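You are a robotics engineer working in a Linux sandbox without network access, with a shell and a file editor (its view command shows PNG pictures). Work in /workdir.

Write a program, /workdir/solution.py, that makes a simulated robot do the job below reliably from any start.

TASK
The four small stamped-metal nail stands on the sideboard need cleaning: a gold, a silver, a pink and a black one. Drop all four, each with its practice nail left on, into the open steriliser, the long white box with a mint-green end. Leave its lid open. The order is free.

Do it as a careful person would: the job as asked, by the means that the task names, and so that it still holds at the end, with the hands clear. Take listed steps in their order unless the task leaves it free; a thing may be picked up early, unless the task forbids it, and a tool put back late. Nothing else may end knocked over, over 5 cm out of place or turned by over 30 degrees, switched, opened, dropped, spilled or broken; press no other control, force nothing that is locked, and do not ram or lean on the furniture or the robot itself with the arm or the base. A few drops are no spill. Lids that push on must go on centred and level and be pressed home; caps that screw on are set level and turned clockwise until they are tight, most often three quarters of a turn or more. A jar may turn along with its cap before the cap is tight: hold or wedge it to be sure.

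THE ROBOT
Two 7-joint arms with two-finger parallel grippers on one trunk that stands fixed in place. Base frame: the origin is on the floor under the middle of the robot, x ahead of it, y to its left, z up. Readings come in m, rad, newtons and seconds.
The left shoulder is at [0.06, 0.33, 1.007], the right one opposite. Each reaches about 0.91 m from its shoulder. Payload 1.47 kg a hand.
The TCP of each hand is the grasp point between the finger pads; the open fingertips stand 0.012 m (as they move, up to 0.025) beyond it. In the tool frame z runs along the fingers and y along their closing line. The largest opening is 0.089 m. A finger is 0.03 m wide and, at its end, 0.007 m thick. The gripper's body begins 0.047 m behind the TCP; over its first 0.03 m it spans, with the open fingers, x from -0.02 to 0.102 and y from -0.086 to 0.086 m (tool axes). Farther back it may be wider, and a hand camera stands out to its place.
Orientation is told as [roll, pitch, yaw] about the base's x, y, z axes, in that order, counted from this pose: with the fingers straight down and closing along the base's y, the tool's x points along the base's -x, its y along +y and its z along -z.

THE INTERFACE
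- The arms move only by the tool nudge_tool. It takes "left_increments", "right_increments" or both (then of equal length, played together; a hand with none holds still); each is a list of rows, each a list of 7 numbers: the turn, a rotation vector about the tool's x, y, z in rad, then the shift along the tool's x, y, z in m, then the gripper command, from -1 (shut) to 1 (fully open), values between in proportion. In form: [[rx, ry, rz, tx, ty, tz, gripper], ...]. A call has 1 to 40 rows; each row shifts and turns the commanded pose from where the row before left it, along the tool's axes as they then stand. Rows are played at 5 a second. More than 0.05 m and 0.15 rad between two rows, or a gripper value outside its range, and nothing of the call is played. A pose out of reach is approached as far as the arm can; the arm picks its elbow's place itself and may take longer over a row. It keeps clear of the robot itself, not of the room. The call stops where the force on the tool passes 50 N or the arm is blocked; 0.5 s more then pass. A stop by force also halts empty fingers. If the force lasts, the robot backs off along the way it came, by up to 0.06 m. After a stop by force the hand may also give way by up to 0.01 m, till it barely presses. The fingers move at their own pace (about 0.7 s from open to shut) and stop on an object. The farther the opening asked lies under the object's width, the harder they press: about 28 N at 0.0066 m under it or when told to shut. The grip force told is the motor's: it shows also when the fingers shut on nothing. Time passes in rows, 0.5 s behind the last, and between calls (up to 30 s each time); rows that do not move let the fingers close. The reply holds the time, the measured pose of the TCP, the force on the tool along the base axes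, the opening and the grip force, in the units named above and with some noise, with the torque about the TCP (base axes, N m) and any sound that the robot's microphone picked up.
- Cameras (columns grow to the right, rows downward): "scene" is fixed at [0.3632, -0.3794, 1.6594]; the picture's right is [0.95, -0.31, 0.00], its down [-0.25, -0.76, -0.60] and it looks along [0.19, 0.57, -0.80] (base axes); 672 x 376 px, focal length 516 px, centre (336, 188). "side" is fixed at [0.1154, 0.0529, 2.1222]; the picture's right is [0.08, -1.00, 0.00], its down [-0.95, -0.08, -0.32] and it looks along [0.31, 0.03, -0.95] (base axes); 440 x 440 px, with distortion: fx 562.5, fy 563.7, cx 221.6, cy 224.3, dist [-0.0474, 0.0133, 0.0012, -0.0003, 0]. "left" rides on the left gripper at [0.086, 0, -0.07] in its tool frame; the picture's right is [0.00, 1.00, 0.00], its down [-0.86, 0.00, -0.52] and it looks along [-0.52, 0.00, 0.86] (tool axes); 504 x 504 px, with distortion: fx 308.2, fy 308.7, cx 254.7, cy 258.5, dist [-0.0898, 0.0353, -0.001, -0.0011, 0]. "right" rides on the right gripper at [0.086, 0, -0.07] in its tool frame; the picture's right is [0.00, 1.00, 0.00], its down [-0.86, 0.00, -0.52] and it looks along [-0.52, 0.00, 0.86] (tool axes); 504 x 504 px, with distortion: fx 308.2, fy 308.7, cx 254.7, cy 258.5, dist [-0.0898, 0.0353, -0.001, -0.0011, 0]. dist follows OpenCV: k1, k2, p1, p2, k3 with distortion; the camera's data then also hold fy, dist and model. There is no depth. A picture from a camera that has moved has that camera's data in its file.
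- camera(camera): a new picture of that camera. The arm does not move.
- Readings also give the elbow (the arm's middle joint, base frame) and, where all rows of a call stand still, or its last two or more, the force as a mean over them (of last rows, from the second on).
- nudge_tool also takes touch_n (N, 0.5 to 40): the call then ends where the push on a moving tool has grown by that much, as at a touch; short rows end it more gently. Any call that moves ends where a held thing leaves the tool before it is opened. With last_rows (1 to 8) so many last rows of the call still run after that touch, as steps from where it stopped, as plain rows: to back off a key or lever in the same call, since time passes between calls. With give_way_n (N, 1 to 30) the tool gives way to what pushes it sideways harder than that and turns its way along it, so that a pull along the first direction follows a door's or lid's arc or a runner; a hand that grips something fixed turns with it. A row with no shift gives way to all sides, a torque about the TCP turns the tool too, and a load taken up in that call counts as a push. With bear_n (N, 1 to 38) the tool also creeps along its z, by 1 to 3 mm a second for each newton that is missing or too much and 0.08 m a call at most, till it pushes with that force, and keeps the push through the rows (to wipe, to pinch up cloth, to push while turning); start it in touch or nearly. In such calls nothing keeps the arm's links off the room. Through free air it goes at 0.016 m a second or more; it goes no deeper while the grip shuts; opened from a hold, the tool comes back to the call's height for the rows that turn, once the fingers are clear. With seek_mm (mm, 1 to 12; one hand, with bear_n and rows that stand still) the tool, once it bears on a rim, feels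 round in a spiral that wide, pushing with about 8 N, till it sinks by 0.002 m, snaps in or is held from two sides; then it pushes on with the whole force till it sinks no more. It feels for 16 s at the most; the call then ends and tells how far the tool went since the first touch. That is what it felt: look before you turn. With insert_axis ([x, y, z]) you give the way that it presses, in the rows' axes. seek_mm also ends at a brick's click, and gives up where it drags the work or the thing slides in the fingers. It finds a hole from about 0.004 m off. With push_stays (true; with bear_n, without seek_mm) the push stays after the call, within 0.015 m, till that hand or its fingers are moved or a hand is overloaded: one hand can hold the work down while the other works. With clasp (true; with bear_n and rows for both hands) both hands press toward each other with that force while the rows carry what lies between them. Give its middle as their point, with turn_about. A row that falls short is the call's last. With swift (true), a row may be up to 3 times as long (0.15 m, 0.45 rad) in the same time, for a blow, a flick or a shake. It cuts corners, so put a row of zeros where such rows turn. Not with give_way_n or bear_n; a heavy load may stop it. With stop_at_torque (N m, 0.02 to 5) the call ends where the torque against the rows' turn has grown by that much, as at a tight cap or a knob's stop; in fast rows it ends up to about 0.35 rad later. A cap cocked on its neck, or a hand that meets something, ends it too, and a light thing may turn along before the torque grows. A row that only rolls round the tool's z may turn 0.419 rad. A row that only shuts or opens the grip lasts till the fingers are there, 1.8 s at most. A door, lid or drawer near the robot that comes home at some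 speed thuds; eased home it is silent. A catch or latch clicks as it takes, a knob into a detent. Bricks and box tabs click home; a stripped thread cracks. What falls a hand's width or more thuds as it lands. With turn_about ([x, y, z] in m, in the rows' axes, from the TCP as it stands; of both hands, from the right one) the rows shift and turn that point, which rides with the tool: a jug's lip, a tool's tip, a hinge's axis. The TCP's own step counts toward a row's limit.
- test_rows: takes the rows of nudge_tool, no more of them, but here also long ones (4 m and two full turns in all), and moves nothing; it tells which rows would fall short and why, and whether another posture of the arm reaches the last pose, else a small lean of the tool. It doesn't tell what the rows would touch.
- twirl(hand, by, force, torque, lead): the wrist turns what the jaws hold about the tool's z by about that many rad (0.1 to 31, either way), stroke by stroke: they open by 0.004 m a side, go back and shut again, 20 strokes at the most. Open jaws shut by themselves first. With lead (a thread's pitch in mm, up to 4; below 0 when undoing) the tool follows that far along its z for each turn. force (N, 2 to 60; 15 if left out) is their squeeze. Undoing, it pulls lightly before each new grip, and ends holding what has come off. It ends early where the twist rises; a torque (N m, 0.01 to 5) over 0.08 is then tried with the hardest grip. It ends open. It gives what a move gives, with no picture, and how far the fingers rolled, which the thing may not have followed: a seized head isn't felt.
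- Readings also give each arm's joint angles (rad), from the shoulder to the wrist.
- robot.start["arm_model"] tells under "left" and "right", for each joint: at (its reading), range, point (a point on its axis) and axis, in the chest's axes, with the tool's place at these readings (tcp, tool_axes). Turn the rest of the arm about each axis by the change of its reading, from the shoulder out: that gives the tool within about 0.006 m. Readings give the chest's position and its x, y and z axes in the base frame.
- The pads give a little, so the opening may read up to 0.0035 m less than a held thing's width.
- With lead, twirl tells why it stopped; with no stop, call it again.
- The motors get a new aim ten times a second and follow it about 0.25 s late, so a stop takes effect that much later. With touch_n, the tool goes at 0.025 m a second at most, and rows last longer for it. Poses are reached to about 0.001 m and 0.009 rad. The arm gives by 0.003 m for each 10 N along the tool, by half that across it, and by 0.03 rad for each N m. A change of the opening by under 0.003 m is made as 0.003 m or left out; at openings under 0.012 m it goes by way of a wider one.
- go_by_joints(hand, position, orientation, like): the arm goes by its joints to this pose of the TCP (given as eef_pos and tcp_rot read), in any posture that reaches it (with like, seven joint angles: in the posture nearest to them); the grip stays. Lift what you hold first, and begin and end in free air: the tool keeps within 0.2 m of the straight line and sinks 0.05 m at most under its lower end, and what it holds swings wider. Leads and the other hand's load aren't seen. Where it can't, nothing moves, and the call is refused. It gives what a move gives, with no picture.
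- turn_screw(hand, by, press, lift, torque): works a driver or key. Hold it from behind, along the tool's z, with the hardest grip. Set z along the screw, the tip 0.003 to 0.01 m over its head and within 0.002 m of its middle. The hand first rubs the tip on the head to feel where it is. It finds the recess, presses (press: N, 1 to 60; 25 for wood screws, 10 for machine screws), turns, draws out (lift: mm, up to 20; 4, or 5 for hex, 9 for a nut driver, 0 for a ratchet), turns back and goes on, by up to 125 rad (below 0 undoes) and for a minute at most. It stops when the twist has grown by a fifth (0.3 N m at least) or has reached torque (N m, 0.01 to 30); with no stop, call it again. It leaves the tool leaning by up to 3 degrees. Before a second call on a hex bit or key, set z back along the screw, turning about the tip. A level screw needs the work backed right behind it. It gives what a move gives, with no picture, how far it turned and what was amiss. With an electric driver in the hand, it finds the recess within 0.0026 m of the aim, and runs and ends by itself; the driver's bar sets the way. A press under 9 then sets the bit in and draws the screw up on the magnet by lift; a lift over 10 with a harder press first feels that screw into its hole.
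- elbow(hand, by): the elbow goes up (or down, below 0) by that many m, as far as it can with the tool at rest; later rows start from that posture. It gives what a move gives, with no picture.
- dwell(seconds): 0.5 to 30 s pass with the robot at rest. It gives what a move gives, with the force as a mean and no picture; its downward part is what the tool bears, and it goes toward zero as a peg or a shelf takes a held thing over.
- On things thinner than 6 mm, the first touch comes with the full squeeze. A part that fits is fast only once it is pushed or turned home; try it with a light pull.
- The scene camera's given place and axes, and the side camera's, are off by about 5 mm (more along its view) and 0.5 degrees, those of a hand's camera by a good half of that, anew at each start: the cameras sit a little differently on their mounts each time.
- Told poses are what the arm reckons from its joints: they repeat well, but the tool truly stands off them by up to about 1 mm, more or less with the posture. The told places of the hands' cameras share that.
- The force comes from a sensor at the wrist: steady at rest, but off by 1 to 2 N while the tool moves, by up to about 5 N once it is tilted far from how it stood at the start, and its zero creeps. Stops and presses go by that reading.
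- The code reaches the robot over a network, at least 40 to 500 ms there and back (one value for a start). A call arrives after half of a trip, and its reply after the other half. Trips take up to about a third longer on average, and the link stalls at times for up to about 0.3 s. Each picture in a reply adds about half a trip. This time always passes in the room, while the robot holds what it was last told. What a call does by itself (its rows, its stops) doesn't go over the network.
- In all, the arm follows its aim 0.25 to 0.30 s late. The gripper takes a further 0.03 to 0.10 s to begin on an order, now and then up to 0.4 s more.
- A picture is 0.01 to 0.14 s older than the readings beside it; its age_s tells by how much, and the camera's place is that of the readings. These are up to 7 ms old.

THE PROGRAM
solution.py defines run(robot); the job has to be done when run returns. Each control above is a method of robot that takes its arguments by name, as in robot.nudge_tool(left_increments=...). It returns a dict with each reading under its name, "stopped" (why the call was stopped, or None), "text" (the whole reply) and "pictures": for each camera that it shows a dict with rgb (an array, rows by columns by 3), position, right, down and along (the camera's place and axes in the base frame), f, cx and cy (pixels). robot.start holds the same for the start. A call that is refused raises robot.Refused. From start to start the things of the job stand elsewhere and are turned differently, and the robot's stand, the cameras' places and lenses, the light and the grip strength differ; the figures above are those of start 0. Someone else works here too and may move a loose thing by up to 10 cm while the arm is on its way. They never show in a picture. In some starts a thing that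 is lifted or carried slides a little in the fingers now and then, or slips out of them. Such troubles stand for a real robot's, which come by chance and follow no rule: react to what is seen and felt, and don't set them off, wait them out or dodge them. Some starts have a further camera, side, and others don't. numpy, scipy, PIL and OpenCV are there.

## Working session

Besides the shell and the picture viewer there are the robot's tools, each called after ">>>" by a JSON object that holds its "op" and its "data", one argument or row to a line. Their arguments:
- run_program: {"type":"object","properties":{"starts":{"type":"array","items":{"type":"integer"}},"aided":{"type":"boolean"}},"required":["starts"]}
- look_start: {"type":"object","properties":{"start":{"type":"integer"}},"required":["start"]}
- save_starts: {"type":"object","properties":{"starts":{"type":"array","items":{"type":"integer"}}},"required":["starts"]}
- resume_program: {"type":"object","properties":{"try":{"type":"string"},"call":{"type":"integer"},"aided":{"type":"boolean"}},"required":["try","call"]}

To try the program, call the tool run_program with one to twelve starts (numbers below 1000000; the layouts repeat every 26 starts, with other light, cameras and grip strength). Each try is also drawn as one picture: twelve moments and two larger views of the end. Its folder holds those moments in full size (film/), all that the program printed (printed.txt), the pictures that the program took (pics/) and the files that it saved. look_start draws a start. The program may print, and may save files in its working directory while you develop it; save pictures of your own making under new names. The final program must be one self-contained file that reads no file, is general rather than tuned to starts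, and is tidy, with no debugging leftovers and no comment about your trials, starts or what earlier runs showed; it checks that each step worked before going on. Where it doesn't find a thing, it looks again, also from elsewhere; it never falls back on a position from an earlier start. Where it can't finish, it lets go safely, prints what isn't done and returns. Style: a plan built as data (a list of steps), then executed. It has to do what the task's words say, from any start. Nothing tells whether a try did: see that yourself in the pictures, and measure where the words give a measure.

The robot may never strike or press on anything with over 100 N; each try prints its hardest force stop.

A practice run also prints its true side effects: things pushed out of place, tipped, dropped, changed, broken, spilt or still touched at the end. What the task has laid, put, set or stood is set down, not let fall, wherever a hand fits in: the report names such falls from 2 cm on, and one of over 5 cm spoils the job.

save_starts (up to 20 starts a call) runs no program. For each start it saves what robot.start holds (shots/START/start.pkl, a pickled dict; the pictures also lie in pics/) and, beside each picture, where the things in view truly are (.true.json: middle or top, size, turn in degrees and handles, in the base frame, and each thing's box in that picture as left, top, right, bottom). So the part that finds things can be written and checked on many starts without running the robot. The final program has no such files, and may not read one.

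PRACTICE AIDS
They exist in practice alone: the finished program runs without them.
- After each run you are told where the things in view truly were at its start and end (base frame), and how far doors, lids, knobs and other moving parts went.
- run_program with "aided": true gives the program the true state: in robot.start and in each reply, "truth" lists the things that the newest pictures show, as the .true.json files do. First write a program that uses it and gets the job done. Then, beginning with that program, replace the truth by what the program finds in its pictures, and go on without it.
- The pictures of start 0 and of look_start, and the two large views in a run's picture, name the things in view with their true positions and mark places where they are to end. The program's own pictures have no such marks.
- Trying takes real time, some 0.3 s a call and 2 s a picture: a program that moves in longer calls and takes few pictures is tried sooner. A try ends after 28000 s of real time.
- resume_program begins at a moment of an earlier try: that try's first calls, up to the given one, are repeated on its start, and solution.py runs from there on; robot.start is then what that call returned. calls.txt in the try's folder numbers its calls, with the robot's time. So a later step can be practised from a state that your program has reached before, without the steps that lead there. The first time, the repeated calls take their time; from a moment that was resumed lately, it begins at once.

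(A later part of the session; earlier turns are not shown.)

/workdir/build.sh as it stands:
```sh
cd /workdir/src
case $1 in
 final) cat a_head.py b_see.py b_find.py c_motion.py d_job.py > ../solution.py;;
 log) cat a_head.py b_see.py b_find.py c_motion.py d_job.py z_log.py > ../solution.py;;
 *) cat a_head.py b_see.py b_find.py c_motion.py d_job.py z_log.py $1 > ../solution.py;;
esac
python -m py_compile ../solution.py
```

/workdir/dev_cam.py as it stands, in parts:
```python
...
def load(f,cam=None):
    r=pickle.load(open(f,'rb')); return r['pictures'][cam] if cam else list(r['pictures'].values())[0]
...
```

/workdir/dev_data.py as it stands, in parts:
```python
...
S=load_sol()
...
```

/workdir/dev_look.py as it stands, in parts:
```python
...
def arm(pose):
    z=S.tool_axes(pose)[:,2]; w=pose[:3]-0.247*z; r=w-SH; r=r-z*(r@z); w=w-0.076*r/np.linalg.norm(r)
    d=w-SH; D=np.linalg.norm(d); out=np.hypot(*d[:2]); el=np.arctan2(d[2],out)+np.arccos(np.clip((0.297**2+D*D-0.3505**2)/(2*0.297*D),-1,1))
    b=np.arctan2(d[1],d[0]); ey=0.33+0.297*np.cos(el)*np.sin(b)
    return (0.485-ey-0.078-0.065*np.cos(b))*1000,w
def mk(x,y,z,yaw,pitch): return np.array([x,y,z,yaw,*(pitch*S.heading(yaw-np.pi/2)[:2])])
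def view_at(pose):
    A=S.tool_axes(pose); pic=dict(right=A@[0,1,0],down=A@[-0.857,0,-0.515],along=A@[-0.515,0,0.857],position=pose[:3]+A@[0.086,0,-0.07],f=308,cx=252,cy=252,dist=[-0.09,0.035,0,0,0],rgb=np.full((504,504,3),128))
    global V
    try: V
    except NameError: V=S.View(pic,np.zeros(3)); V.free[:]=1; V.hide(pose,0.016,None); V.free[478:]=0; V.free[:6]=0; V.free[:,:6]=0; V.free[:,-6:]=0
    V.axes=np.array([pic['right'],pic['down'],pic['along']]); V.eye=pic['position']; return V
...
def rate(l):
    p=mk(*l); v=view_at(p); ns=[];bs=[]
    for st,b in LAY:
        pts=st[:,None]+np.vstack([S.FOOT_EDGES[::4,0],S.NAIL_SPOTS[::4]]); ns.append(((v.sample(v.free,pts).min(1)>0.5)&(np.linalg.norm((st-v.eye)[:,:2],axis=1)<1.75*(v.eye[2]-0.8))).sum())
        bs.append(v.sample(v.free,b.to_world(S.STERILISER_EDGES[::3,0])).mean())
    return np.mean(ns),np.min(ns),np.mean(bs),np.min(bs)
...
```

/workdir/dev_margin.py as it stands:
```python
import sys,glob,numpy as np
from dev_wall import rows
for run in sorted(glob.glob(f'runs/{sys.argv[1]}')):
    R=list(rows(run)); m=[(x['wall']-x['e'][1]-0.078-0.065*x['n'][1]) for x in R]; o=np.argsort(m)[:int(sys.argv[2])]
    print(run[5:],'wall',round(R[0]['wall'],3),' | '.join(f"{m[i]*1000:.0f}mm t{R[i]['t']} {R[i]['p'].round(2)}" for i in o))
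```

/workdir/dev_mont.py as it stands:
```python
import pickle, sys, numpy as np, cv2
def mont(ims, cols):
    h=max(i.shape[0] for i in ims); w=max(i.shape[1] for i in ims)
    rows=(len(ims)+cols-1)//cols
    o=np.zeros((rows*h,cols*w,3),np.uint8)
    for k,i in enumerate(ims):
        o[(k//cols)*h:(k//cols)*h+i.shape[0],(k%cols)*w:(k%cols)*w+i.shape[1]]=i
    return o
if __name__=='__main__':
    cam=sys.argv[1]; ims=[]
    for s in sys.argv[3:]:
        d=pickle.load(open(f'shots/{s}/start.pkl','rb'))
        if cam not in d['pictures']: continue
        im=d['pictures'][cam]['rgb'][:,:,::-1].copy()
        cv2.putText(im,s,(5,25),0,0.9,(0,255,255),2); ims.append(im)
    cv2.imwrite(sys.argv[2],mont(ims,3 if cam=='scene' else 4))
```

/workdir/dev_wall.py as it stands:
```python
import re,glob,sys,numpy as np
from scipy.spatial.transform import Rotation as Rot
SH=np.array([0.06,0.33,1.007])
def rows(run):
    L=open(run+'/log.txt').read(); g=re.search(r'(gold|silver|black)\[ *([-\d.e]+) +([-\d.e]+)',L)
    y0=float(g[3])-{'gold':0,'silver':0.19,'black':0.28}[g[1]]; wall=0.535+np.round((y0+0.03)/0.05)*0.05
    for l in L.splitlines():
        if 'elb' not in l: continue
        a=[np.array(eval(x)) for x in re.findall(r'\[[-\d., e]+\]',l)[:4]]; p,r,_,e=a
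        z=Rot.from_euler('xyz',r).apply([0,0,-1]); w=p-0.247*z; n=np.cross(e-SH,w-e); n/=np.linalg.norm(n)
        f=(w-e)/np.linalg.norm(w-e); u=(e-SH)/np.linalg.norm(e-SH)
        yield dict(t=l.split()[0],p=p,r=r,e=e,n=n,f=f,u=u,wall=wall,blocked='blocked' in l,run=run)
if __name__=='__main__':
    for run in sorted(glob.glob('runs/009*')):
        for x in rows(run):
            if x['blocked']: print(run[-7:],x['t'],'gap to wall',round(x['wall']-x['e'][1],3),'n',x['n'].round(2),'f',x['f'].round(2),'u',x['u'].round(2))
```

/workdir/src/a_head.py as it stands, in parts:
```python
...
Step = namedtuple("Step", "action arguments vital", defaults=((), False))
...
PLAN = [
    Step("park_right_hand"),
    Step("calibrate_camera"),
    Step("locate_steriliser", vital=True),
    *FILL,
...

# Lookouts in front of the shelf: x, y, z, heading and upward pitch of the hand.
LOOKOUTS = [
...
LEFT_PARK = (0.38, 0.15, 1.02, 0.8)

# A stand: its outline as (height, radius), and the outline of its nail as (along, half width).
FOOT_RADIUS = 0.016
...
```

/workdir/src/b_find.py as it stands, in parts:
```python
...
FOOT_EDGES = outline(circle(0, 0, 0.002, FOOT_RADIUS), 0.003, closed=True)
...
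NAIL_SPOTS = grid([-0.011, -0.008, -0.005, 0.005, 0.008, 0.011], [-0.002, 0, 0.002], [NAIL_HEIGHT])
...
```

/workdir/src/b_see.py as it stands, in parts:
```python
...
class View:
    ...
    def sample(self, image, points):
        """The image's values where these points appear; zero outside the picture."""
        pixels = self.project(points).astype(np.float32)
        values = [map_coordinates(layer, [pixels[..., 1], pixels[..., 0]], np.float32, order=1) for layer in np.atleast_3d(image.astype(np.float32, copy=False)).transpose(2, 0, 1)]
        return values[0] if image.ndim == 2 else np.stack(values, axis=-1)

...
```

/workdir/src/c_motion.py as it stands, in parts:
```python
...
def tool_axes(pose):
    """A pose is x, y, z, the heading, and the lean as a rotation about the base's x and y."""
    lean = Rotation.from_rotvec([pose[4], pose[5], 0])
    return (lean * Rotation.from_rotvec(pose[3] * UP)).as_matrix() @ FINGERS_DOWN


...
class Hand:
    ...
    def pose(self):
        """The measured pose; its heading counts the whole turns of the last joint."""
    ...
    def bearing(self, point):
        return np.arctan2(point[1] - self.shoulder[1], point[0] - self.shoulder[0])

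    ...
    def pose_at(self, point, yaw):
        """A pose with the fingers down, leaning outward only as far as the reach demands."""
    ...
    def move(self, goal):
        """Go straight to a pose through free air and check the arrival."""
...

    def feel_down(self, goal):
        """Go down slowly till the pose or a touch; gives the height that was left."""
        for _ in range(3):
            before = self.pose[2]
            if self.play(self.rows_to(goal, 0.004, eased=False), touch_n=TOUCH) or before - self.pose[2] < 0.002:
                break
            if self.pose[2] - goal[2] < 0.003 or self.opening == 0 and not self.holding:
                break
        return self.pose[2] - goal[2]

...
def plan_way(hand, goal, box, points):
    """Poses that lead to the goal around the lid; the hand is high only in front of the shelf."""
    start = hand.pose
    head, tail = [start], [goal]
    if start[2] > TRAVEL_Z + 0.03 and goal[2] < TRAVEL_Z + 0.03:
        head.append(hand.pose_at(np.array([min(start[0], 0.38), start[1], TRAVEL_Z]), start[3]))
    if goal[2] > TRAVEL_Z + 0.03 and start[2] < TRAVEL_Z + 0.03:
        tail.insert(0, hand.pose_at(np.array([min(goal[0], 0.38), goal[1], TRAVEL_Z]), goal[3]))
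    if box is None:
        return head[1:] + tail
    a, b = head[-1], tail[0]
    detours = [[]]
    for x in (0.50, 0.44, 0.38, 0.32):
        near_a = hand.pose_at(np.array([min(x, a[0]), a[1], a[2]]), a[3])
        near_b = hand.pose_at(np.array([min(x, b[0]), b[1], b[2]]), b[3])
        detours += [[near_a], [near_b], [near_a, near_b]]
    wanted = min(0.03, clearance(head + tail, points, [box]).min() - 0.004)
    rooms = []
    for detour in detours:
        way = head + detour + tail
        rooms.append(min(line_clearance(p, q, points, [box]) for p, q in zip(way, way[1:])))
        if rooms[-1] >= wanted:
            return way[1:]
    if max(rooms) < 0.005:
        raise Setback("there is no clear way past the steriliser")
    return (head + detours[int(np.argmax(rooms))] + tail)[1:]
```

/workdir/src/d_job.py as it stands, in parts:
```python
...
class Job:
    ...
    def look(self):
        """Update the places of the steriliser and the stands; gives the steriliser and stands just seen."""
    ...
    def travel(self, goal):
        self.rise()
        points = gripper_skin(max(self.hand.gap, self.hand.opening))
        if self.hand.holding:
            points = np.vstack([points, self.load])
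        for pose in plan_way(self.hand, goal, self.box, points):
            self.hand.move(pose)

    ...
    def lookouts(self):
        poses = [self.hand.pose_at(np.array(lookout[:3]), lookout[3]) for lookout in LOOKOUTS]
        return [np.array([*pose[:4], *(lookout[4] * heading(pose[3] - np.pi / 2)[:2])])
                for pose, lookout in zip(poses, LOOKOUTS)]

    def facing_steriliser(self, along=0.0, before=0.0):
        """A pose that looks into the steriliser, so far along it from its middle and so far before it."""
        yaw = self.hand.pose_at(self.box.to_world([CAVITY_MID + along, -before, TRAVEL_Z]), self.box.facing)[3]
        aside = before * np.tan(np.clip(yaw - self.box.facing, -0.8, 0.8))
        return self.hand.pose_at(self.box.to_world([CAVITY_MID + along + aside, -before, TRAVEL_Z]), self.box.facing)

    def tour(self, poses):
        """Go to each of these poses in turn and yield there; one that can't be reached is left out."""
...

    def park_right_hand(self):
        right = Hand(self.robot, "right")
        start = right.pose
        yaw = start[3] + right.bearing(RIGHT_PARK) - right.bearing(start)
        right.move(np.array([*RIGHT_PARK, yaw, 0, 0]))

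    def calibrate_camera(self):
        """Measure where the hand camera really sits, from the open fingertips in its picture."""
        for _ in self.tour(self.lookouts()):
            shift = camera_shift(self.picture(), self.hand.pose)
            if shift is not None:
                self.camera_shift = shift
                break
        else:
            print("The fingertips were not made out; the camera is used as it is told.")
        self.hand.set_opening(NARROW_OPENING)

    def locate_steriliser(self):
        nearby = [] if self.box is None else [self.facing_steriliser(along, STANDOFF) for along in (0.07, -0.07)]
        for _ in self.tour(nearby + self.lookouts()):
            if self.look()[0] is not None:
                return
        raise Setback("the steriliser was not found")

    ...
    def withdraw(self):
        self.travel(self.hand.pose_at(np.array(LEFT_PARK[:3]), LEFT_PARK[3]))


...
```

```bash
cd /workdir && export OMP_NUM_THREADS=1 && cat > /tmp/m2.py <<'E'
import sys; sys.path.insert(0,'/workdir')
from dev_look import *
from dev_wall import rows
from scipy.spatial.transform import Rotation as Rot
for run in sys.argv[1:]:
  last=None
  for x in rows('runs/'+run):
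    if last is not None and np.linalg.norm(last-x['p'])<0.03 and not x['blocked']: continue
    last=x['p']
    turn=Rot.from_euler('xyz',x['r']); _,_,z,w=turn.as_quat(); yaw=2*np.arctan2(z,w); lean=(turn*Rot.from_rotvec(-yaw*S.UP)).as_rotvec()
    m=arm(np.array([*x['p'],yaw,*lean[:2]]))[0]; real=(0.485-x['e'][1]-0.078-0.065*x['n'][1])*1000
    if min(m,real)<45: print(run,x['t'],x['p'].round(2),'yaw',round(yaw,1),'model',round(m),'real',round(real),'BLOCKED' if x['blocked'] else '')
E
python /tmp/m2.py 008_start32 009_start6 008_start29 007_start11 007_start15
```

```text
008_start32 3.1 [0.32 0.22 1.15] yaw 0.0 model -30 real -1 
008_start32 5.5 [0.4  0.12 1.08] yaw -0.0 model -26 real 18 
008_start32 15.1 [0.38 0.12 0.93] yaw 0.0 model 12 real 34 
008_start32 101.2 [0.39 0.11 0.93] yaw 1.6 model 19 real 43 
008_start32 104.7 [0.39 0.11 0.89] yaw 1.6 model 32 real 47 
008_start32 115.4 [0.39 0.11 0.93] yaw 1.6 model 21 real 44 
008_start32 143.3 [0.39 0.2  0.93] yaw 1.6 model -2 real 29 
008_start32 146.6 [0.39 0.2  0.89] yaw 1.6 model 7 real 31 
008_start32 152.6 [0.39 0.2  0.84] yaw 1.6 model 18 real 33 
008_start32 157.3 [0.39 0.2  0.93] yaw 1.6 model -2 real 32 
008_start32 187.3 [0.38 0.15 0.93] yaw 0.8 model 3 real 28 
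008_start32 189.5 [0.38 0.15 1.02] yaw 0.8 model -8 real 20 
009_start6 2.7 [0.37 0.28 1.16] yaw 0.0 model -2 real 187 
009_start6 11.8 [0.39 0.15 1.09] yaw 1.2 model -31 real -7 
009_start6 14.1 [0.4  0.14 1.09] yaw 0.9 model -29 real 0 BLOCKED
009_start6 18.4 [0.39 0.17 1.07] yaw 0.7 model -38 real -3 BLOCKED
009_start6 28.0 [0.4  0.12 1.08] yaw 0.0 model -28 real -3 
009_start6 31.9 [0.38 0.12 0.93] yaw 0.0 model 12 real 20 
009_start6 60.5 [0.51 0.08 0.95] yaw -0.1 model 40 real 94 
009_start6 96.3 [0.39 0.11 0.93] yaw 1.6 model 20 real 22 
009_start6 99.2 [0.39 0.11 0.88] yaw 1.6 model 32 real 33 
009_start6 108.7 [0.39 0.11 0.93] yaw 1.6 model 20 real 23 
009_start6 119.9 [0.34 0.1  0.95] yaw 1.0 model -33 real 24 
009_start6 121.3 [0.34 0.1  0.95] yaw 1.0 model -48 real -4 BLOCKED
009_start6 124.8 [0.34 0.1  0.95] yaw 1.0 model -52 real 2 BLOCKED
009_start6 130.2 [0.34 0.11 0.95] yaw 1.0 model -54 real 3 BLOCKED
009_start6 133.6 [0.35 0.11 0.95] yaw 0.9 model -60 real 2 BLOCKED
009_start6 144.3 [0.33 0.09 1.02] yaw 0.0 model -24 real -12 BLOCKED
009_start6 165.6 [0.39 0.11 0.93] yaw 0.4 model 22 real 35 
009_start6 172.7 [0.39 0.11 0.89] yaw 1.6 model 33 real 46 
009_start6 175.3 [0.39 0.11 0.93] yaw 1.6 model 21 real 40 
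009_start6 183.8 [0.39 0.2  0.93] yaw 0.4 model -1 real 4 
009_start6 190.2 [0.39 0.2  0.88] yaw 1.6 model 7 real 23 
009_start6 192.7 [0.39 0.2  0.93] yaw 1.6 model -2 real 18 
009_start6 220.6 [0.38 0.15 0.93] yaw 0.8 model 3 real 12 
009_start6 222.6 [0.38 0.15 1.02] yaw 0.8 model -8 real 6 
008_start29 2.9 [0.43 0.3  1.15] yaw -0.0 model 9 real 174 
008_start29 11.8 [0.41 0.16 1.09] yaw 1.2 model -25 real 17 
008_start29 14.8 [0.4  0.12 1.08] yaw 0.0 model -27 real -5 
008_start29 23.2 [0.38 0.12 0.93] yaw 0.0 model 12 real 18 
008_start29 97.3 [0.44 0.11 0.93] yaw 1.6 model 37 real 43 
008_start29 109.8 [0.44 0.11 0.93] yaw 1.6 model 39 real 44 
008_start29 137.2 [0.44 0.2  0.93] yaw 1.6 model 15 real 27 
008_start29 139.9 [0.44 0.2  0.88] yaw 1.6 model 22 real 30 
008_start29 145.1 [0.44 0.2  0.84] yaw 1.6 model 31 real 33 
008_start29 149.5 [0.44 0.2  0.93] yaw 1.6 model 15 real 26 
008_start29 175.6 [0.38 0.15 0.93] yaw 0.8 model 2 real 32 
008_start29 177.6 [0.38 0.15 1.02] yaw 0.8 model -8 real 25 
007_start11 3.0 [0.32 0.22 1.16] yaw 0.0 model -28 real -53 
007_start11 5.1 [0.4  0.12 1.08] yaw 0.0 model -26 real -21 
007_start11 11.4 [0.38 0.12 0.93] yaw 0.0 model 11 real 8 
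007_start11 45.9 [0.38 0.07 0.93] yaw -0.0 model 32 real 39 
007_start11 56.4 [0.38 0.07 0.93] yaw 0.0 model 33 real 39 
007_start11 77.2 [0.39 0.16 0.93] yaw 1.6 model 5 real 11 
007_start11 79.4 [0.39 0.16 0.88] yaw 1.6 model 14 real 19 
007_start11 83.8 [0.39 0.16 0.84] yaw 1.6 model 29 real 31 
007_start11 87.8 [0.39 0.16 0.93] yaw 1.6 model 6 real 11 
007_start11 108.7 [0.39 0.25 0.93] yaw 1.6 model -1 real -13 
007_start11 110.9 [0.39 0.25 0.88] yaw 1.6 model 3 real -6 
007_start11 115.4 [0.39 0.25 0.84] yaw 1.6 model 11 real 5 
007_start11 119.3 [0.39 0.25 0.93] yaw 1.6 model -1 real -13 
007_start11 125.7 [0.59 0.22 0.93] yaw 0.2 model 39 real 50 
007_start11 131.7 [0.59 0.22 0.85] yaw 0.3 model 44 real 62 
007_start11 135.1 [0.59 0.22 0.93] yaw 0.3 model 39 real 51 
007_start11 141.4 [0.38 0.12 0.93] yaw -0.0 model 11 real 11 
007_start11 143.4 [0.4  0.12 1.08] yaw 0.0 model -25 real -20 
007_start15 3.1 [0.31 0.25 1.15] yaw 0.0 model -30 real -45 
007_start15 5.5 [0.4  0.12 1.08] yaw -0.0 model -27 real -7 
007_start15 12.6 [0.38 0.12 0.93] yaw 0.0 model 12 real 16 
007_start15 31.3 [0.44 0.14 0.93] yaw 0.2 model 30 real 33 
007_start15 48.6 [0.38 0.07 0.93] yaw 0.0 model 32 real 40 
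007_start15 60.1 [0.38 0.07 0.93] yaw 0.0 model 32 real 40 
007_start15 62.4 [0.44 0.14 0.93] yaw 0.2 model 29 real 33 
007_start15 65.2 [0.51 0.21 0.93] yaw 0.2 model 29 real 29 
007_start15 71.5 [0.51 0.21 0.85] yaw 0.2 model 37 real 36 
007_start15 75.1 [0.51 0.21 0.93] yaw 0.2 model 29 real 28 
007_start15 81.0 [0.39 0.16 0.93] yaw 1.6 model 4 real 19 
007_start15 83.4 [0.39 0.16 0.89] yaw 1.6 model 15 real 26 
007_start15 88.2 [0.39 0.16 0.84] yaw 1.6 model 28 real 34 
007_start15 92.4 [0.39 0.16 0.93] yaw 1.6 model 4 real 18 
007_start15 95.8 [0.44 0.14 0.93] yaw 0.2 model 30 real 31 
007_start15 114.5 [0.39 0.25 0.93] yaw 1.6 model -2 real 0 
007_start15 117.0 [0.39 0.25 0.89] yaw 1.6 model 3 real 5 
007_start15 121.9 [0.39 0.25 0.84] yaw 1.6 model 11 real 12 
007_start15 126.3 [0.39 0.25 0.93] yaw 1.6 model -1 real 0 
007_start15 129.7 [0.44 0.14 0.93] yaw 0.2 model 30 real 29 
007_start15 132.4 [0.52 0.17 0.93] yaw 0.2 model 40 real 40 
007_start15 142.3 [0.52 0.17 0.93] yaw 0.2 model 40 real 41 
007_start15 148.5 [0.38 0.12 0.93] yaw 0.0 model 11 real 16 
007_start15 150.8 [0.4  0.12 1.08] yaw 0.0 model -25 real -10 
```

```bash
cd /workdir && export OMP_NUM_THREADS=1 && python - <<'E'
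import pickle,numpy as np
for s in (0,6,7,11,3,12,14,17):
    d=pickle.load(open(f'shots/{s}/start.pkl','rb'))
    if s==0:
        for k,v in d['arm_model']['left'].items(): print(k,v)
    print(s,d['left_eef_pos'],d['left_joint angles'],d['left_elbow'])
E
cat runs/009_start6/printed.txt | head -40
```

```text
at [-1.11858, -0.49812, 0.79727, 1.9977, 0.35099, 1.51076, 2.73615]
range [[-3.05433, 3.05433], [-2.02458, 2.05949], [-3.05433, 3.05433], [-0.05236, 3.15905], [-3.05433, 3.05433], [-1.65806, 3.10669], [-3.05433, 3.05433]]
point [[0.06, 0.33, 0.0], [0.06, 0.33, 0.0], [-0.0012, 0.2041, 0.2574], [0.0467, 0.2167, 0.2749], [0.3751, 0.3296, 0.3271], [0.3751, 0.3296, 0.3271], [0.4449, 0.3596, 0.2301]]
axis [[0.0, 0.0, -1.0], [-0.8995, 0.4369, 0.0], [0.2087, 0.4297, -0.8785], [-0.3538, 0.8706, 0.3418], [-0.9163, -0.3959, 0.0599], [-0.3967, 0.918, -0.0015], [-0.0006, 0.0014, 1.0]]
slides [False, False, False, False, False, False, False]
tcp [0.445, 0.3594, 0.0803]
tool_axes [[-1.0, -0.0024, -0.0006], [-0.0024, 1.0, -0.0014], [0.0006, -0.0014, -1.0]]
0 [0.445, 0.3593, 1.0873] [-1.119, -0.497, 0.798, 1.998, 0.351, 1.511, 2.737] [0.0472, 0.2172, 1.282]
6 [0.3701, 0.278, 1.157] [-1.009, -0.759, 0.658, 1.927, 0.45, 1.831, 2.768] [-0.004, 0.1679, 1.2481]
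7 [0.4115, 0.2112, 1.1261] [0.333, -0.342, -0.005, 1.929, -0.002, 1.555, -2.815] [0.014, 0.346, 1.3011]
11 [0.3219, 0.2236, 1.1613] [0.581, -0.599, -0.119, 2.009, -0.066, 1.728, -2.669] [-0.039, 0.402, 1.2779]
3 [0.4121, 0.2106, 1.1485] [0.37, -0.319, -0.033, 1.843, -0.01, 1.62, -2.805] [0.0208, 0.3471, 1.3022]
12 [0.4243, 0.2995, 1.1399] [-0.995, -0.548, 0.745, 1.874, 0.363, 1.681, 2.855] [0.025, 0.2101, 1.277]
14 [0.4876, 0.3452, 1.1135] [-0.892, -0.227, 0.744, 1.791, 0.152, 1.522, 2.972] [0.0699, 0.2859, 1.3009]
17 [0.3882, 0.2535, 1.164] [0.22, -0.419, 0.007, 1.88, 0.002, 1.679, -2.913] [-0.0101, 0.345, 1.296]
Looking elsewhere: the left arm was stopped: stopped in row 4 (left hand): the arm was blocked (forearm on something outside); the commanded pose is now the measured one.
Looking elsewhere: the left arm was stopped: stopped in row 4 (left hand): the arm was blocked; the commanded pose is now the measured one.
silver the left arm was stopped: stopped in row 4 (left hand): the arm was blocked (forearm on something outside); the commanded pose is now the measured one
black the left arm was stopped: stopped in row 3 (left hand): the arm was blocked (forearm on something outside); the commanded pose is now the measured one
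Looking elsewhere: the left arm was stopped: stopped in row 4 (left hand): the arm was blocked (forearm on something outside); the commanded pose is now the measured one.
Looking elsewhere: the left arm was stopped: stopped in row 3 (left hand): the arm was blocked (forearm on something outside); the commanded pose is now the measured one.
elbow [0.069, 0.3031, 1.3031]
Looking elsewhere: the left arm was stopped: stopped in row 8 (left hand): the arm was blocked (forearm on something outside); the commanded pose is now the measured one.
elbow [0.0801, 0.3021, 1.3031]
gold nail stand [0.56, 0.075, 0.83] -179.0 0 [0.812, 0.848]
silver nail stand [0.391, 0.106, 0.818] -134.0 0 [0.8, 0.836]
black nail stand [0.39, 0.2, 0.818] -90.0 0 [0.8, 0.836]
pink nail stand [0.386, 0.016, 0.818] 80.0 0 [0.8, 0.836]
max elbow y 0.3791 cpu 19.0
```

```bash
cd /workdir && export OMP_NUM_THREADS=1 && cat > /tmp/m3.py <<'E'
import sys; sys.path.insert(0,'/workdir')
from dev_look import *
L=[(0.40,-0.05,1.12,0.9,0.3),(0.43,0.0,1.12,0.3,0.3),(0.43,0.06,1.12,1.4,0.2),(0.38,-0.08,1.08,-0.3,0.1),(0.42,0.04,1.04,0.6,0.0)]
xs=np.arange(0.32,0.80,0.03); ys=np.arange(0.44,-0.30,-0.04)
G=np.array([[x,y,0.8] for x in xs for y in ys])
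C=np.zeros(len(G),int); txt=[['']*len(G)]
names=['']*len(G)
for i,l in enumerate(L):
    p=mk(*l); v=view_at(p); pts=G[:,None]+np.vstack([S.FOOT_EDGES[::4,0],S.NAIL_SPOTS[::4]])
    ok=(v.sample(v.free,pts).min(1)>0.5)&(np.linalg.norm((G-v.eye)[:,:2],axis=1)<1.75*(v.eye[2]-0.8))
    names=[n+(str(i) if o else '') for n,o in zip(names,ok)]
    print(l,'margin',round(arm(p)[0]),'top',(p[:3]-0.247*S.tool_axes(p)[:,2]).round(2),np.round(rate(l),2))
print('     ',' '.join(f'{y:5.2f}' for y in ys))
for i in range(len(xs))[::-1]: print(f'{xs[i]:.2f} ',' '.join(f'{names[i*len(ys)+j] or ".":>5}' for j in range(len(ys))))
E
python /tmp/m3.py
```

```text
(0.4, -0.05, 1.12, 0.9, 0.3) margin 137 top [ 0.35 -0.11  1.36] [4.   4.   0.79 0.65]
(0.43, 0.0, 1.12, 0.3, 0.3) margin 68 top [ 0.36 -0.02  1.36] [3.65 2.   0.86 0.73]
(0.43, 0.06, 1.12, 1.4, 0.2) margin 73 top [0.42 0.01 1.36] [3.2  3.   0.72 0.42]
(0.38, -0.08, 1.08, -0.3, 0.1) margin 99 top [ 0.36 -0.07  1.33] [2.45 2.   0.63 0.46]
(0.42, 0.04, 1.04, 0.6, 0.0) margin 49 top [0.42 0.04 1.29] [4.   4.   0.48 0.1 ]
       0.44  0.40  0.36  0.32  0.28  0.24  0.20  0.16  0.12  0.08  0.04  0.00 -0.04 -0.08 -0.12 -0.16 -0.20 -0.24 -0.28
0.80      2     2    12    12   124     2   023    03   013    03   034  0134   014   014    01     1    13     1     1
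0.77      2    12    12    12   124     2    23   023   013   013   034  0134  0134   014    01     1    13     1     1
0.74     12    12    12    12    12    12   123   023  0123   013  0134  0134  0134   014    01     1    13     1     1
0.71     12    12   012   012    12   124    12  0123  0123  0123  0134  0134  0134   014    01     1     1     1     1
0.68     12    12    12   012   012    12    12  0123  0123  0123 01234  0134  0134   014   014    01     1     1     .
0.65      1    12    12    12   012   012   124  0123  0123  0123 01234 01234  0134   014   014   013     1     1     .
0.62      1     1    12    12    12   012   012  0123  0123  0123 01234 01234 01234   014   014   013     1     1     .
0.59      1     1     1    12    12    12   012 01234  0123  0123 01234 01234  0134   014   014    01    01     1     3
0.56     01    14    14   012    12   012   012  0123  0123  0123 01234 01234  0134  0134  0134    01    01    13     3
0.53     04   014   014   014  0124   012   012  0123 01234  0123 01234 01234  0134  0134  0134   013   013     3     3
0.50    024   024   014  0124  0124  0124   012  0123 01234 01234 01234 01234  0134  0134  0134  0134    13     3     3
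0.47     04    04   024  0124  0124  0124  0124 01234 01234 01234 01234 01234  0134  0134  0134   134    13     3     3
0.44     04    04    04  0124  0124  0124  0124  0124 01234 01234 01234 01234  0134  0134  0134   134     3     3     3
0.41      0    04    04   024  0124  0124  0124  0124 01234 01234 01234 01234  0134   034    34     3     3     3     3
0.38      0     0   024   024   024  0124  0124  0124 01234 01234 01234   034   034    34     3     3     3     3     3
0.35     02    02    02    02   024   024  0124  0124  0234  0234  0234   034   034     3     3     3     3     3     3
0.32     02    02    02    02    02   024   024   024   024   024  0234   034     3     3     3     3     3     3     3
```

```bash
cd /workdir && python - <<'E'
import re
p='src/a_head.py'; s=open(p).read()
old=s[s.index('# Lookouts in front of the shelf'):s.index('# A stand: its outline')]
new='''# Lookouts: x, y, z, heading and upward pitch of the hand. They lie in front of the shelf, and so far
# to the right that the elbow stays away from the side wall.
LOOKOUTS = [
    (0.40, -0.05, 1.12, 0.9, 0.3),
    (0.43, 0.00, 1.12, 0.3, 0.3),
    (0.42, 0.04, 1.04, 0.6, 0.0),
    (0.38, -0.08, 1.08, -0.3, 0.1),
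    (0.43, 0.06, 1.12, 1.4, 0.2),
]
FRONT_X = 0.43
RIGHT_PARK = (0.26, -0.36, 1.16)

'''
s=s.replace(old,new)
s=s.replace('''    Step("park_right_hand"),
''','''    Step("park_right_hand"),
    Step("bring_left_hand_over"),
''')
open(p,'w').write(s)

p='src/c_motion.py'; s=open(p).read()
s=s.replace('''    def feel_down(self, goal):''','''    def swing_to(self, point):
        """Go straight to a point with the fingers down and the last joint at rest."""
        start = self.pose
        self.move(np.array([*point, start[3] + self.bearing(point) - self.bearing(start), 0, 0]))

    def feel_down(self, goal):''')
s=s.replace("min(start[0], 0.38)","min(start[0], FRONT_X)").replace("min(goal[0], 0.38)","min(goal[0], FRONT_X)")
s=s.replace("for x in (0.50, 0.44, 0.38, 0.32):","for x in (0.50, 0.45, 0.40, 0.36):")
open(p,'w').write(s)

p='src/d_job.py'; s=open(p).read()
old=s[s.index('    def park_right_hand'):s.index('    def calibrate_camera')]
new='''    def park_right_hand(self):
        Hand(self.robot, "right").swing_to(RIGHT_PARK)

    def bring_left_hand_over(self):
        """First forward and then to the right, which swings the elbow away from the side wall."""
        x, y, z = self.hand.pose[:3]
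        if x < FRONT_X:
            self.hand.swing_to((FRONT_X, y, z))
        self.hand.swing_to((FRONT_X, 0.0, LOOKOUTS[0][2]))

'''
s=s.replace(old,new)
s=s.replace("self.travel(self.hand.pose_at(np.array(LEFT_PARK[:3]), LEFT_PARK[3]))","self.travel(self.lookouts()[0])")
open(p,'w').write(s)
E
cat > src/y_p6.py <<'E'

def _run(robot):
    job=Job(robot); h=job.hand
    job.park_right_hand(); job.bring_left_hand_over(); job.calibrate_camera(); job.locate_steriliser()
    print(job.camera_shift)
    L=job.lookouts()
    for _ in job.tour(L+[job.facing_steriliser(),L[4],job.facing_steriliser(0.06),L[2],job.facing_steriliser(-0.06),L[1],L[3]]):
        b,s=job.look(); print(np.round(h.pose,2),h.reading['left_elbow'],b is not None,list(s))
    job.withdraw()
E
sh build.sh y_p6.py
```

```text
(no output)
```

>>> {"op": "run_program", "data": {
  "starts": [6,7,14],
  "aided": true
}}

```text
start 6: the program ran to its end; ended at 84 s after 39 calls; force stops 0; side effects: none; picture: runs/010_start6/film.png
truly, at the start (base frame, m): gold nail stand middle [0.39, -0.08, 0.818], turned -90.0 degrees; tool steriliser middle [0.566, 0.04, 0.834], turned -114.0 degrees; silver nail stand middle [0.39, 0.11, 0.818], turned -90.0 degrees; black nail stand middle [0.39, 0.2, 0.818], turned -90.0 degrees; pink nail stand middle [0.38, 0.02, 0.818], turned 0.0 degrees; plum polish bottle middle [0.6, 0.26, 1.334], turned -104.0 degrees; disinfectant spray trigger middle [0.45, -0.369, 0.98], turned to -0.0 degrees (shut 0.0, open 20.0); practice nail middle [0.39, -0.08, 0.836], turned -90.0 degrees; steriliser start button middle [0.501, -0.053, 0.868], slid to -0.0 (shut 0.0, open 0.002); coral polish bottle middle [0.608, 0.192, 1.334], turned -95.0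 degrees; ash polish bottle middle [0.6, -0.148, 1.334], turned -86.0 degrees; cocoa polish bottle middle [0.616, -0.08, 1.334], turned -95.0 degrees; practice nail middle [0.38, 0.02, 0.836], turned 0.0 degrees; practice nail middle [0.39, 0.2, 0.836], turned -90.0 degrees; lemon polish bottle middle [0.608, -0.012, 1.334], turned -104.0 degrees; ash brush cap middle [0.6, -0.148, 1.349], turned -86.0 degrees
truly, at the end (base frame, m): gold nail stand middle [0.39, -0.08, 0.818], turned -90.0 degrees; tool steriliser middle [0.566, 0.04, 0.834], turned -114.0 degrees; silver nail stand middle [0.39, 0.11, 0.818], turned -90.0 degrees; black nail stand middle [0.39, 0.2, 0.818], turned -90.0 degrees; pink nail stand middle [0.38, 0.02, 0.818], turned 0.0 degrees; disinfectant spray trigger middle [0.45, -0.369, 0.98], turned to -0.0 degrees (shut 0.0, open 20.0); steriliser start button middle [0.501, -0.053, 0.868], slid to -0.0 (shut 0.0, open 0.002); practice nail middle [0.39, -0.08, 0.836], turned -90.0 degrees; practice nail middle [0.38, 0.02, 0.836], turned 0.0 degrees; lemon polish bottle middle [0.608, -0.012, 1.334], turned -104.0 degrees; cocoa polish bottle middle [0.616, -0.08, 1.334], turned -95.0 degrees; ash polish bottle middle [0.6, -0.148, 1.334], turned -86.0 degrees; sky polish bottle middle [0.6, 0.056, 1.334], turned -77.0 degrees; lemon brush cap middle [0.608, -0.012, 1.349], turned -104.0 degrees; practice nail middle [0.39, 0.11, 0.836], turned -90.0 degrees; cocoa brush cap middle [0.616, -0.08, 1.349], turned -95.0 degrees
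truly, parts that move: disinfectant spray trigger turns from 0 (shut) to 20 (open) degrees: -0 at the start, -0 to -0 on the way, -0 at the end; steriliser start button slides from 0 (shut) to 2 (open) mm: -0 at the start, -0 to -0 on the way, -0 at the end; steriliser lid turns from 0 (shut) to 105 (open) degrees: 105 at the start, 105 to 105 on the way, 105 at the end
[-0.00233289 -0.00140156 -0.00294244]
[ 0.4  -0.05  1.12  0.9   0.24 -0.19] [0.0861, 0.214, 1.2801] True ['black', 'gold', 'silver', 'pink']
[ 0.43 -0.    1.12  0.3   0.09 -0.28] [0.097, 0.3078, 1.3012] True ['black', 'silver', 'pink', 'gold']
[ 0.42  0.04  1.04  0.6  -0.   -0.  ] [0.103, 0.326, 1.3019] True ['black', 'gold', 'silver', 'pink']
[ 0.38 -0.08  1.08 -0.3  -0.03 -0.09] [0.088, 0.256, 1.294] True ['pink', 'silver', 'gold']
[ 0.43  0.06  1.12  1.4   0.2  -0.04] [0.0981, 0.2818, 1.2979] True ['black', 'silver', 'pink']
[ 0.58  0.07  0.93 -0.02 -0.    0.  ] [0.1748, 0.1879, 1.242] True []
[ 0.43  0.06  1.12  1.4   0.19 -0.03] [0.0933, 0.271, 1.297] True ['black', 'silver', 'pink']
[ 0.55  0.01  0.93 -0.12  0.01  0.  ] [0.1637, 0.172, 1.2369] True []
[0.42 0.04 1.04 0.59 0.   0.  ] [0.1039, 0.3249, 1.3009] True ['black', 'gold', 'silver', 'pink']
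[ 0.6   0.12  0.93  0.08 -0.    0.  ] [0.1861, 0.1919, 1.2388] True []
[ 0.43  0.    1.12  0.3   0.09 -0.29] [0.0979, 0.3119, 1.3021] True ['black', 'silver', 'pink']
[ 0.38 -0.08  1.08 -0.3  -0.03 -0.1 ] [0.085, 0.2549, 1.2941] True ['pink', 'silver', 'gold']
max elbow y 0.326 cpu 7.4

start 7: the program ran to its end; ended at 80 s after 39 calls; force stops 0; side effects: none; picture: runs/010_start7/film.png
truly, at the start (base frame, m): gold nail stand middle [0.39, -0.08, 0.818], turned -90.0 degrees; tool steriliser middle [0.616, 0.079, 0.834], turned -99.0 degrees; silver nail stand middle [0.39, 0.11, 0.818], turned -90.0 degrees; black nail stand middle [0.39, 0.2, 0.818], turned -90.0 degrees; pink nail stand middle [0.38, 0.02, 0.818], turned 0.0 degrees; practice nail middle [0.39, 0.2, 0.836], turned -90.0 degrees; ash polish bottle middle [0.6, -0.148, 1.334], turned -86.0 degrees; cocoa polish bottle middle [0.616, -0.08, 1.334], turned -95.0 degrees; lemon polish bottle middle [0.608, -0.012, 1.334], turned -104.0 degrees; mint polish bottle middle [0.616, 0.124, 1.334], turned -86.0 degrees; practice nail middle [0.39, -0.08, 0.836], turned -90.0 degrees; practice nail middle [0.39, 0.11, 0.836], turned -90.0 degrees; sky polish bottle middle [0.6, 0.056, 1.334], turned -77.0 degrees; ash brush cap middle [0.6, -0.148, 1.349], turned -86.0 degrees; sand polish bottle middle [0.608, -0.216, 1.334], turned -77.0 degrees; cocoa brush cap middle [0.616, -0.08, 1.349], turned -95.0 degrees
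truly, at the end (base frame, m): gold nail stand middle [0.39, -0.08, 0.818], turned -90.0 degrees; tool steriliser middle [0.616, 0.079, 0.834], turned -99.0 degrees; silver nail stand middle [0.39, 0.11, 0.818], turned -90.0 degrees; pink nail stand middle [0.38, 0.02, 0.818], turned 0.0 degrees; disinfectant spray trigger middle [0.45, -0.369, 0.98], turned to -0.0 degrees (shut 0.0, open 20.0); practice nail middle [0.39, -0.08, 0.836], turned -90.0 degrees; practice nail middle [0.38, 0.02, 0.836], turned 0.0 degrees; lemon polish bottle middle [0.608, -0.012, 1.334], turned -104.0 degrees; cocoa polish bottle middle [0.616, -0.08, 1.334], turned -95.0 degrees; ash polish bottle middle [0.6, -0.148, 1.334], turned -86.0 degrees; sky polish bottle middle [0.6, 0.056, 1.334], turned -77.0 degrees; steriliser start button middle [0.578, -0.027, 0.868], slid to -0.0 (shut 0.0, open 0.002); lemon brush cap middle [0.608, -0.012, 1.349], turned -104.0 degrees; practice nail middle [0.39, 0.11, 0.836], turned -90.0 degrees; cocoa brush cap middle [0.616, -0.08, 1.349], turned -95.0 degrees; ash brush cap middle [0.6, -0.148, 1.349], turned -86.0 degrees
truly, parts that move: disinfectant spray trigger turns from 0 (shut) to 20 (open) degrees: -0 at the start, -0 to -0 on the way, -0 at the end; steriliser lid turns from 0 (shut) to 105 (open) degrees: 105 at the start, 105 to 105 on the way, 105 at the end; steriliser start button slides from 0 (shut) to 2 (open) mm: -0 at the start, -0 to -0 on the way, -0 at the end
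[-1.10308443e-03 -5.01156152e-05  3.39418685e-03]
[ 0.4  -0.05  1.12  0.89  0.23 -0.19] [0.1291, 0.2461, 1.2841] True ['black', 'gold', 'silver', 'pink']
[ 0.43  0.    1.12  0.3   0.1  -0.29] [0.0839, 0.2979, 1.3021] True ['black', 'silver', 'pink']
[ 0.42  0.04  1.04  0.59 -0.   -0.  ] [0.087, 0.3059, 1.3019] True ['black', 'gold', 'silver', 'pink']
[ 0.38 -0.08  1.08 -0.29 -0.03 -0.1 ] [0.1091, 0.273, 1.295] True ['pink', 'silver', 'gold']
[ 0.43  0.06  1.12  1.4   0.2  -0.03] [0.1079, 0.2889, 1.298] True ['black', 'silver', 'pink']
[ 0.62  0.1   0.93  0.07 -0.01 -0.  ] [0.229, 0.268, 1.2441] True []
[ 0.43  0.06  1.12  1.41  0.2  -0.03] [0.107, 0.29, 1.2981] True ['black', 'silver', 'pink']
[ 0.61  0.05  0.93 -0.03 -0.   -0.  ] [0.237, 0.249, 1.232] True []
[ 0.42  0.04  1.04  0.6  -0.01  0.  ] [0.085, 0.3069, 1.303] True ['black', 'gold', 'silver', 'pink']
[ 0.63  0.16  0.93  0.16 -0.    0.  ] [0.2259, 0.2809, 1.2489] True []
[ 0.43  0.    1.12  0.3   0.09 -0.28] [0.0841, 0.299, 1.302] True ['black', 'silver', 'pink']
[ 0.38 -0.08  1.08 -0.3  -0.03 -0.1 ] [0.109, 0.273, 1.295] True ['pink', 'silver', 'gold']
max elbow y 0.346 cpu 6.8

start 14: the program ran to its end; ended at 82 s after 38 calls; force stops 0; side effects: none; picture: runs/010_start14/film.png
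truly, at the start (base frame, m): gold nail stand middle [0.49, -0.08, 0.818], turned -90.0 degrees; tool steriliser middle [0.696, 0.084, 0.834], turned -65.0 degrees; silver nail stand middle [0.49, 0.11, 0.818], turned -90.0 degrees; black nail stand middle [0.49, 0.2, 0.818], turned -90.0 degrees; pink nail stand middle [0.48, 0.02, 0.818], turned 0.0 degrees; practice nail middle [0.49, -0.08, 0.836], turned -90.0 degrees; practice nail middle [0.48, 0.02, 0.836], turned 0.0 degrees; plum polish bottle middle [0.7, 0.26, 1.334], turned -104.0 degrees; practice nail middle [0.49, 0.2, 0.836], turned -90.0 degrees; practice nail middle [0.49, 0.11, 0.836], turned -90.0 degrees; plum brush cap middle [0.7, 0.26, 1.349], turned -104.0 degrees; coral polish bottle middle [0.708, 0.192, 1.334], turned -95.0 degrees; disinfectant spray trigger middle [0.55, -0.369, 0.98], turned to -0.0 degrees (shut 0.0, open 20.0); coral brush cap middle [0.708, 0.192, 1.349], turned -95.0 degrees; mint polish bottle middle [0.716, 0.124, 1.334], turned -86.0 degrees; steriliser lid middle [0.75, 0.14, 0.915], turned to 105.0 degrees (shut 0.0, open 105.0)
truly, at the end (base frame, m): gold nail stand middle [0.49, -0.08, 0.818], turned -90.0 degrees; tool steriliser middle [0.696, 0.084, 0.834], turned -65.0 degrees; silver nail stand middle [0.49, 0.11, 0.818], turned -90.0 degrees; black nail stand middle [0.49, 0.2, 0.818], turned -90.0 degrees; pink nail stand middle [0.48, 0.02, 0.818], turned 0.0 degrees; practice nail middle [0.49, -0.08, 0.836], turned -90.0 degrees; practice nail middle [0.48, 0.02, 0.836], turned 0.0 degrees; practice nail middle [0.49, 0.11, 0.836], turned -90.0 degrees; disinfectant spray trigger middle [0.55, -0.369, 0.98], turned to -0.0 degrees (shut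 0.0, open 20.0); lemon polish bottle middle [0.708, -0.012, 1.334], turned -104.0 degrees; ash polish bottle middle [0.7, -0.148, 1.334], turned -86.0 degrees; cocoa polish bottle middle [0.716, -0.08, 1.334], turned -95.0 degrees; sky polish bottle middle [0.7, 0.056, 1.334], turned -77.0 degrees; practice nail middle [0.49, 0.2, 0.836], turned -90.0 degrees; lemon brush cap middle [0.708, -0.012, 1.349], turned -104.0 degrees; ash brush cap middle [0.7, -0.148, 1.349], turned -86.0 degrees
truly, parts that move: disinfectant spray trigger turns from 0 (shut) to 20 (open) degrees: -0 at the start, -0 to -0 on the way, -0 at the end; steriliser lid turns from 0 (shut) to 105 (open) degrees: 105 at the start, 105 to 105 on the way, 105 at the end; steriliser start button slides from 0 (shut) to 2 (open) mm: -0 at the start, -0 to -0 on the way, -0 at the end
[-0.00227861 -0.00284231  0.00398254]
[ 0.4  -0.05  1.12  0.9   0.24 -0.18] [0.0948, 0.2179, 1.28] True ['black', 'gold', 'pink', 'silver']
[ 0.43 -0.    1.12  0.3   0.08 -0.29] [0.094, 0.309, 1.3021] True ['black', 'gold', 'pink', 'silver']
[ 0.42  0.04  1.04  0.6  -0.   -0.01] [0.098, 0.3221, 1.3021] True ['black', 'gold', 'pink', 'silver']
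[ 0.38 -0.08  1.08 -0.3  -0.02 -0.09] [0.09, 0.257, 1.294] True ['gold', 'pink', 'silver']
[ 0.43  0.06  1.12  1.4   0.2  -0.04] [0.1, 0.2839, 1.2979] True ['black', 'pink', 'silver']
[ 0.69  0.11  0.93  0.45 -0.    0.  ] [0.2692, 0.1929, 1.169] True []
[ 0.43  0.06  1.12  1.4   0.19 -0.03] [0.0979, 0.28, 1.298] True ['black', 'pink', 'silver']
[ 0.71  0.05  0.93  0.45 -0.04 -0.09] [0.2809, 0.1839, 1.1429] True []
[0.42 0.04 1.04 0.6  0.   0.  ] [0.0999, 0.3208, 1.3021] True ['black', 'gold', 'silver', 'pink']
[ 0.66  0.16  0.93  0.44 -0.   -0.  ] [0.237, 0.1979, 1.207] True []
[ 0.43 -0.    1.12  0.3   0.09 -0.28] [0.097, 0.3081, 1.302] True ['black', 'gold', 'silver', 'pink']
[ 0.38 -0.08  1.08 -0.3  -0.02 -0.1 ] [0.0909, 0.26, 1.2951] True ['gold', 'pink', 'silver']
max elbow y 0.3221 cpu 6.8
```

```bash
cd /workdir && export OMP_NUM_THREADS=1 && python dev_margin.py '010*' 4; head -14 runs/010_start6/log.txt; cat dev_show.py
```

```text
010_start14 wall 0.485 36mm t29.0 [0.42 0.04 1.04] | 37mm t61.8 [0.42 0.04 1.04] | 55mm t41.3 [0.43 0.06 0.93] | 56mm t53.2 [0.43 0.06 0.93]
010_start6 wall 0.485 33mm t31.1 [0.42 0.04 1.04] | 34mm t65.5 [0.42 0.04 1.04] | 55mm t76.3 [0.43 0.   1.12] | 55mm t43.4 [0.43 0.06 0.93]
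010_start7 wall 0.485 -1mm t3.0 [0.41 0.21 1.13] | 4mm t4.6 [0.43 0.21 1.13] | 49mm t59.7 [0.42 0.04 1.04] | 50mm t25.5 [0.42 0.04 1.04]
2.7 [0.3701, 0.2779, 1.157] [0.0, 0.0, 0.0] F[-0.1, -0.1, -0.3] gap 0.0889 0.0 j7 2.768 elb [-0.004, 0.1679, 1.2481]  []
4.5 [0.4304, 0.278, 1.1569] [0.004, -0.002, 0.026] F[0.2, -0.1, 0.0] gap 0.0889 0.0 j7 2.875 elb [0.038, 0.1931, 1.2711]  []
7.5 [0.4292, 0.0004, 1.1207] [-0.004, 0.0, -0.564] F[0.2, 0.0, 0.0] gap 0.0889 0.2 j7 2.862 elb [0.0551, 0.1569, 1.2491]  []
16.3 [0.4, -0.0508, 1.1206] [-0.004, -0.302, 0.901] F[-0.3, -0.3, -0.4] gap 0.0889 0.1 j7 -1.414 elb [0.0861, 0.213, 1.279]  []
look 1
18.9 [0.4001, -0.0507, 1.1207] [-0.003, -0.302, 0.902] F[-0.3, -0.5, -0.4] gap 0.0166 0.0 j7 -1.414 elb [0.0861, 0.213, 1.279]  []
20.5 [0.4002, -0.0497, 1.1196] [0.002, -0.295, 0.901] F[-0.5, -0.2, -0.3] gap 0.0166 0.1 j7 -1.419 elb [0.0871, 0.2129, 1.2789]  []
look 2
   box [ 5.656000e-01  3.980000e-02 -1.138236e+02] black[0.388  0.1972 0.8   ]a270s1.85 gold[ 0.3892 -0.0816  0.8   ]a270s1.82 pink[0.3788 0.018  0.8   ]a0s1.75 silver[0.3884 0.108  0.8   ]a270s1.72
23.6 [0.3998, -0.0497, 1.1196] [-0.003, -0.302, 0.902] F[-0.3, -0.3, -0.3] gap 0.0166 0.1 j7 -1.412 elb [0.0861, 0.214, 1.2801]  []
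look 3
   box [ 5.647000e-01  3.940000e-02 -1.137181e+02] black[0.3876 0.1968 0.8   ]a270s1.89 gold[ 0.3892 -0.0816  0.8   ]a270s1.81 silver[0.3884 0.108  0.8   ]a270s1.74 pink[0.3788 0.018  0.8   ]a0s1.71
27.7 [0.4303, -0.0008, 1.1207] [0.005, -0.298, 0.297] F[0.2, 0.1, -0.1] gap 0.0166 0.1 j7 -1.908 elb [0.097, 0.3078, 1.3012]  []
look 4
import sys
from dev_data import *
from dev_mont import mont
ims=[]
for name in sys.argv[1:]:
    run,n=name.split('/'); last=None
    for d in views(run):
        if d['name'].endswith(n): break
    v=mkview(d); im=cv2.resize(d['picture']['rgb'][:,:,::-1],None,fx=1.25,fy=1.25,interpolation=cv2.INTER_CUBIC)
    def dots(P,c):
        for p in v.project(P): cv2.circle(im,tuple(((p+0.5)*1.25*16-8).astype(int)),13,c,-1,cv2.LINE_AA,4)
    b=tbox(d) or (S.Steriliser(*d['box']) if d['box'] else None)
    f=S.find_steriliser(v,b)
    if f: dots(f.to_world(S.STERILISER_EDGES[:,0]),(0,0,255))
    if f or b:
        for c,s in S.find_stands(v,f or b).items():
            dots(s.skin()[list(range(12))+list(range(72,len(s.skin())))],(255,0,0)); p=v.project(s.foot)*1.25; cv2.putText(im,f'{c[:2]}{s.score:.2f}',(int(p[0])-20,int(p[1])-30),0,0.45,(0,120,0))
    cv2.putText(im,d['name'],(5,20),0,0.6,(0,255,255),2); ims.append(im)
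cv2.imwrite('view/a.png',mont(ims,min(3,len(ims))))
```

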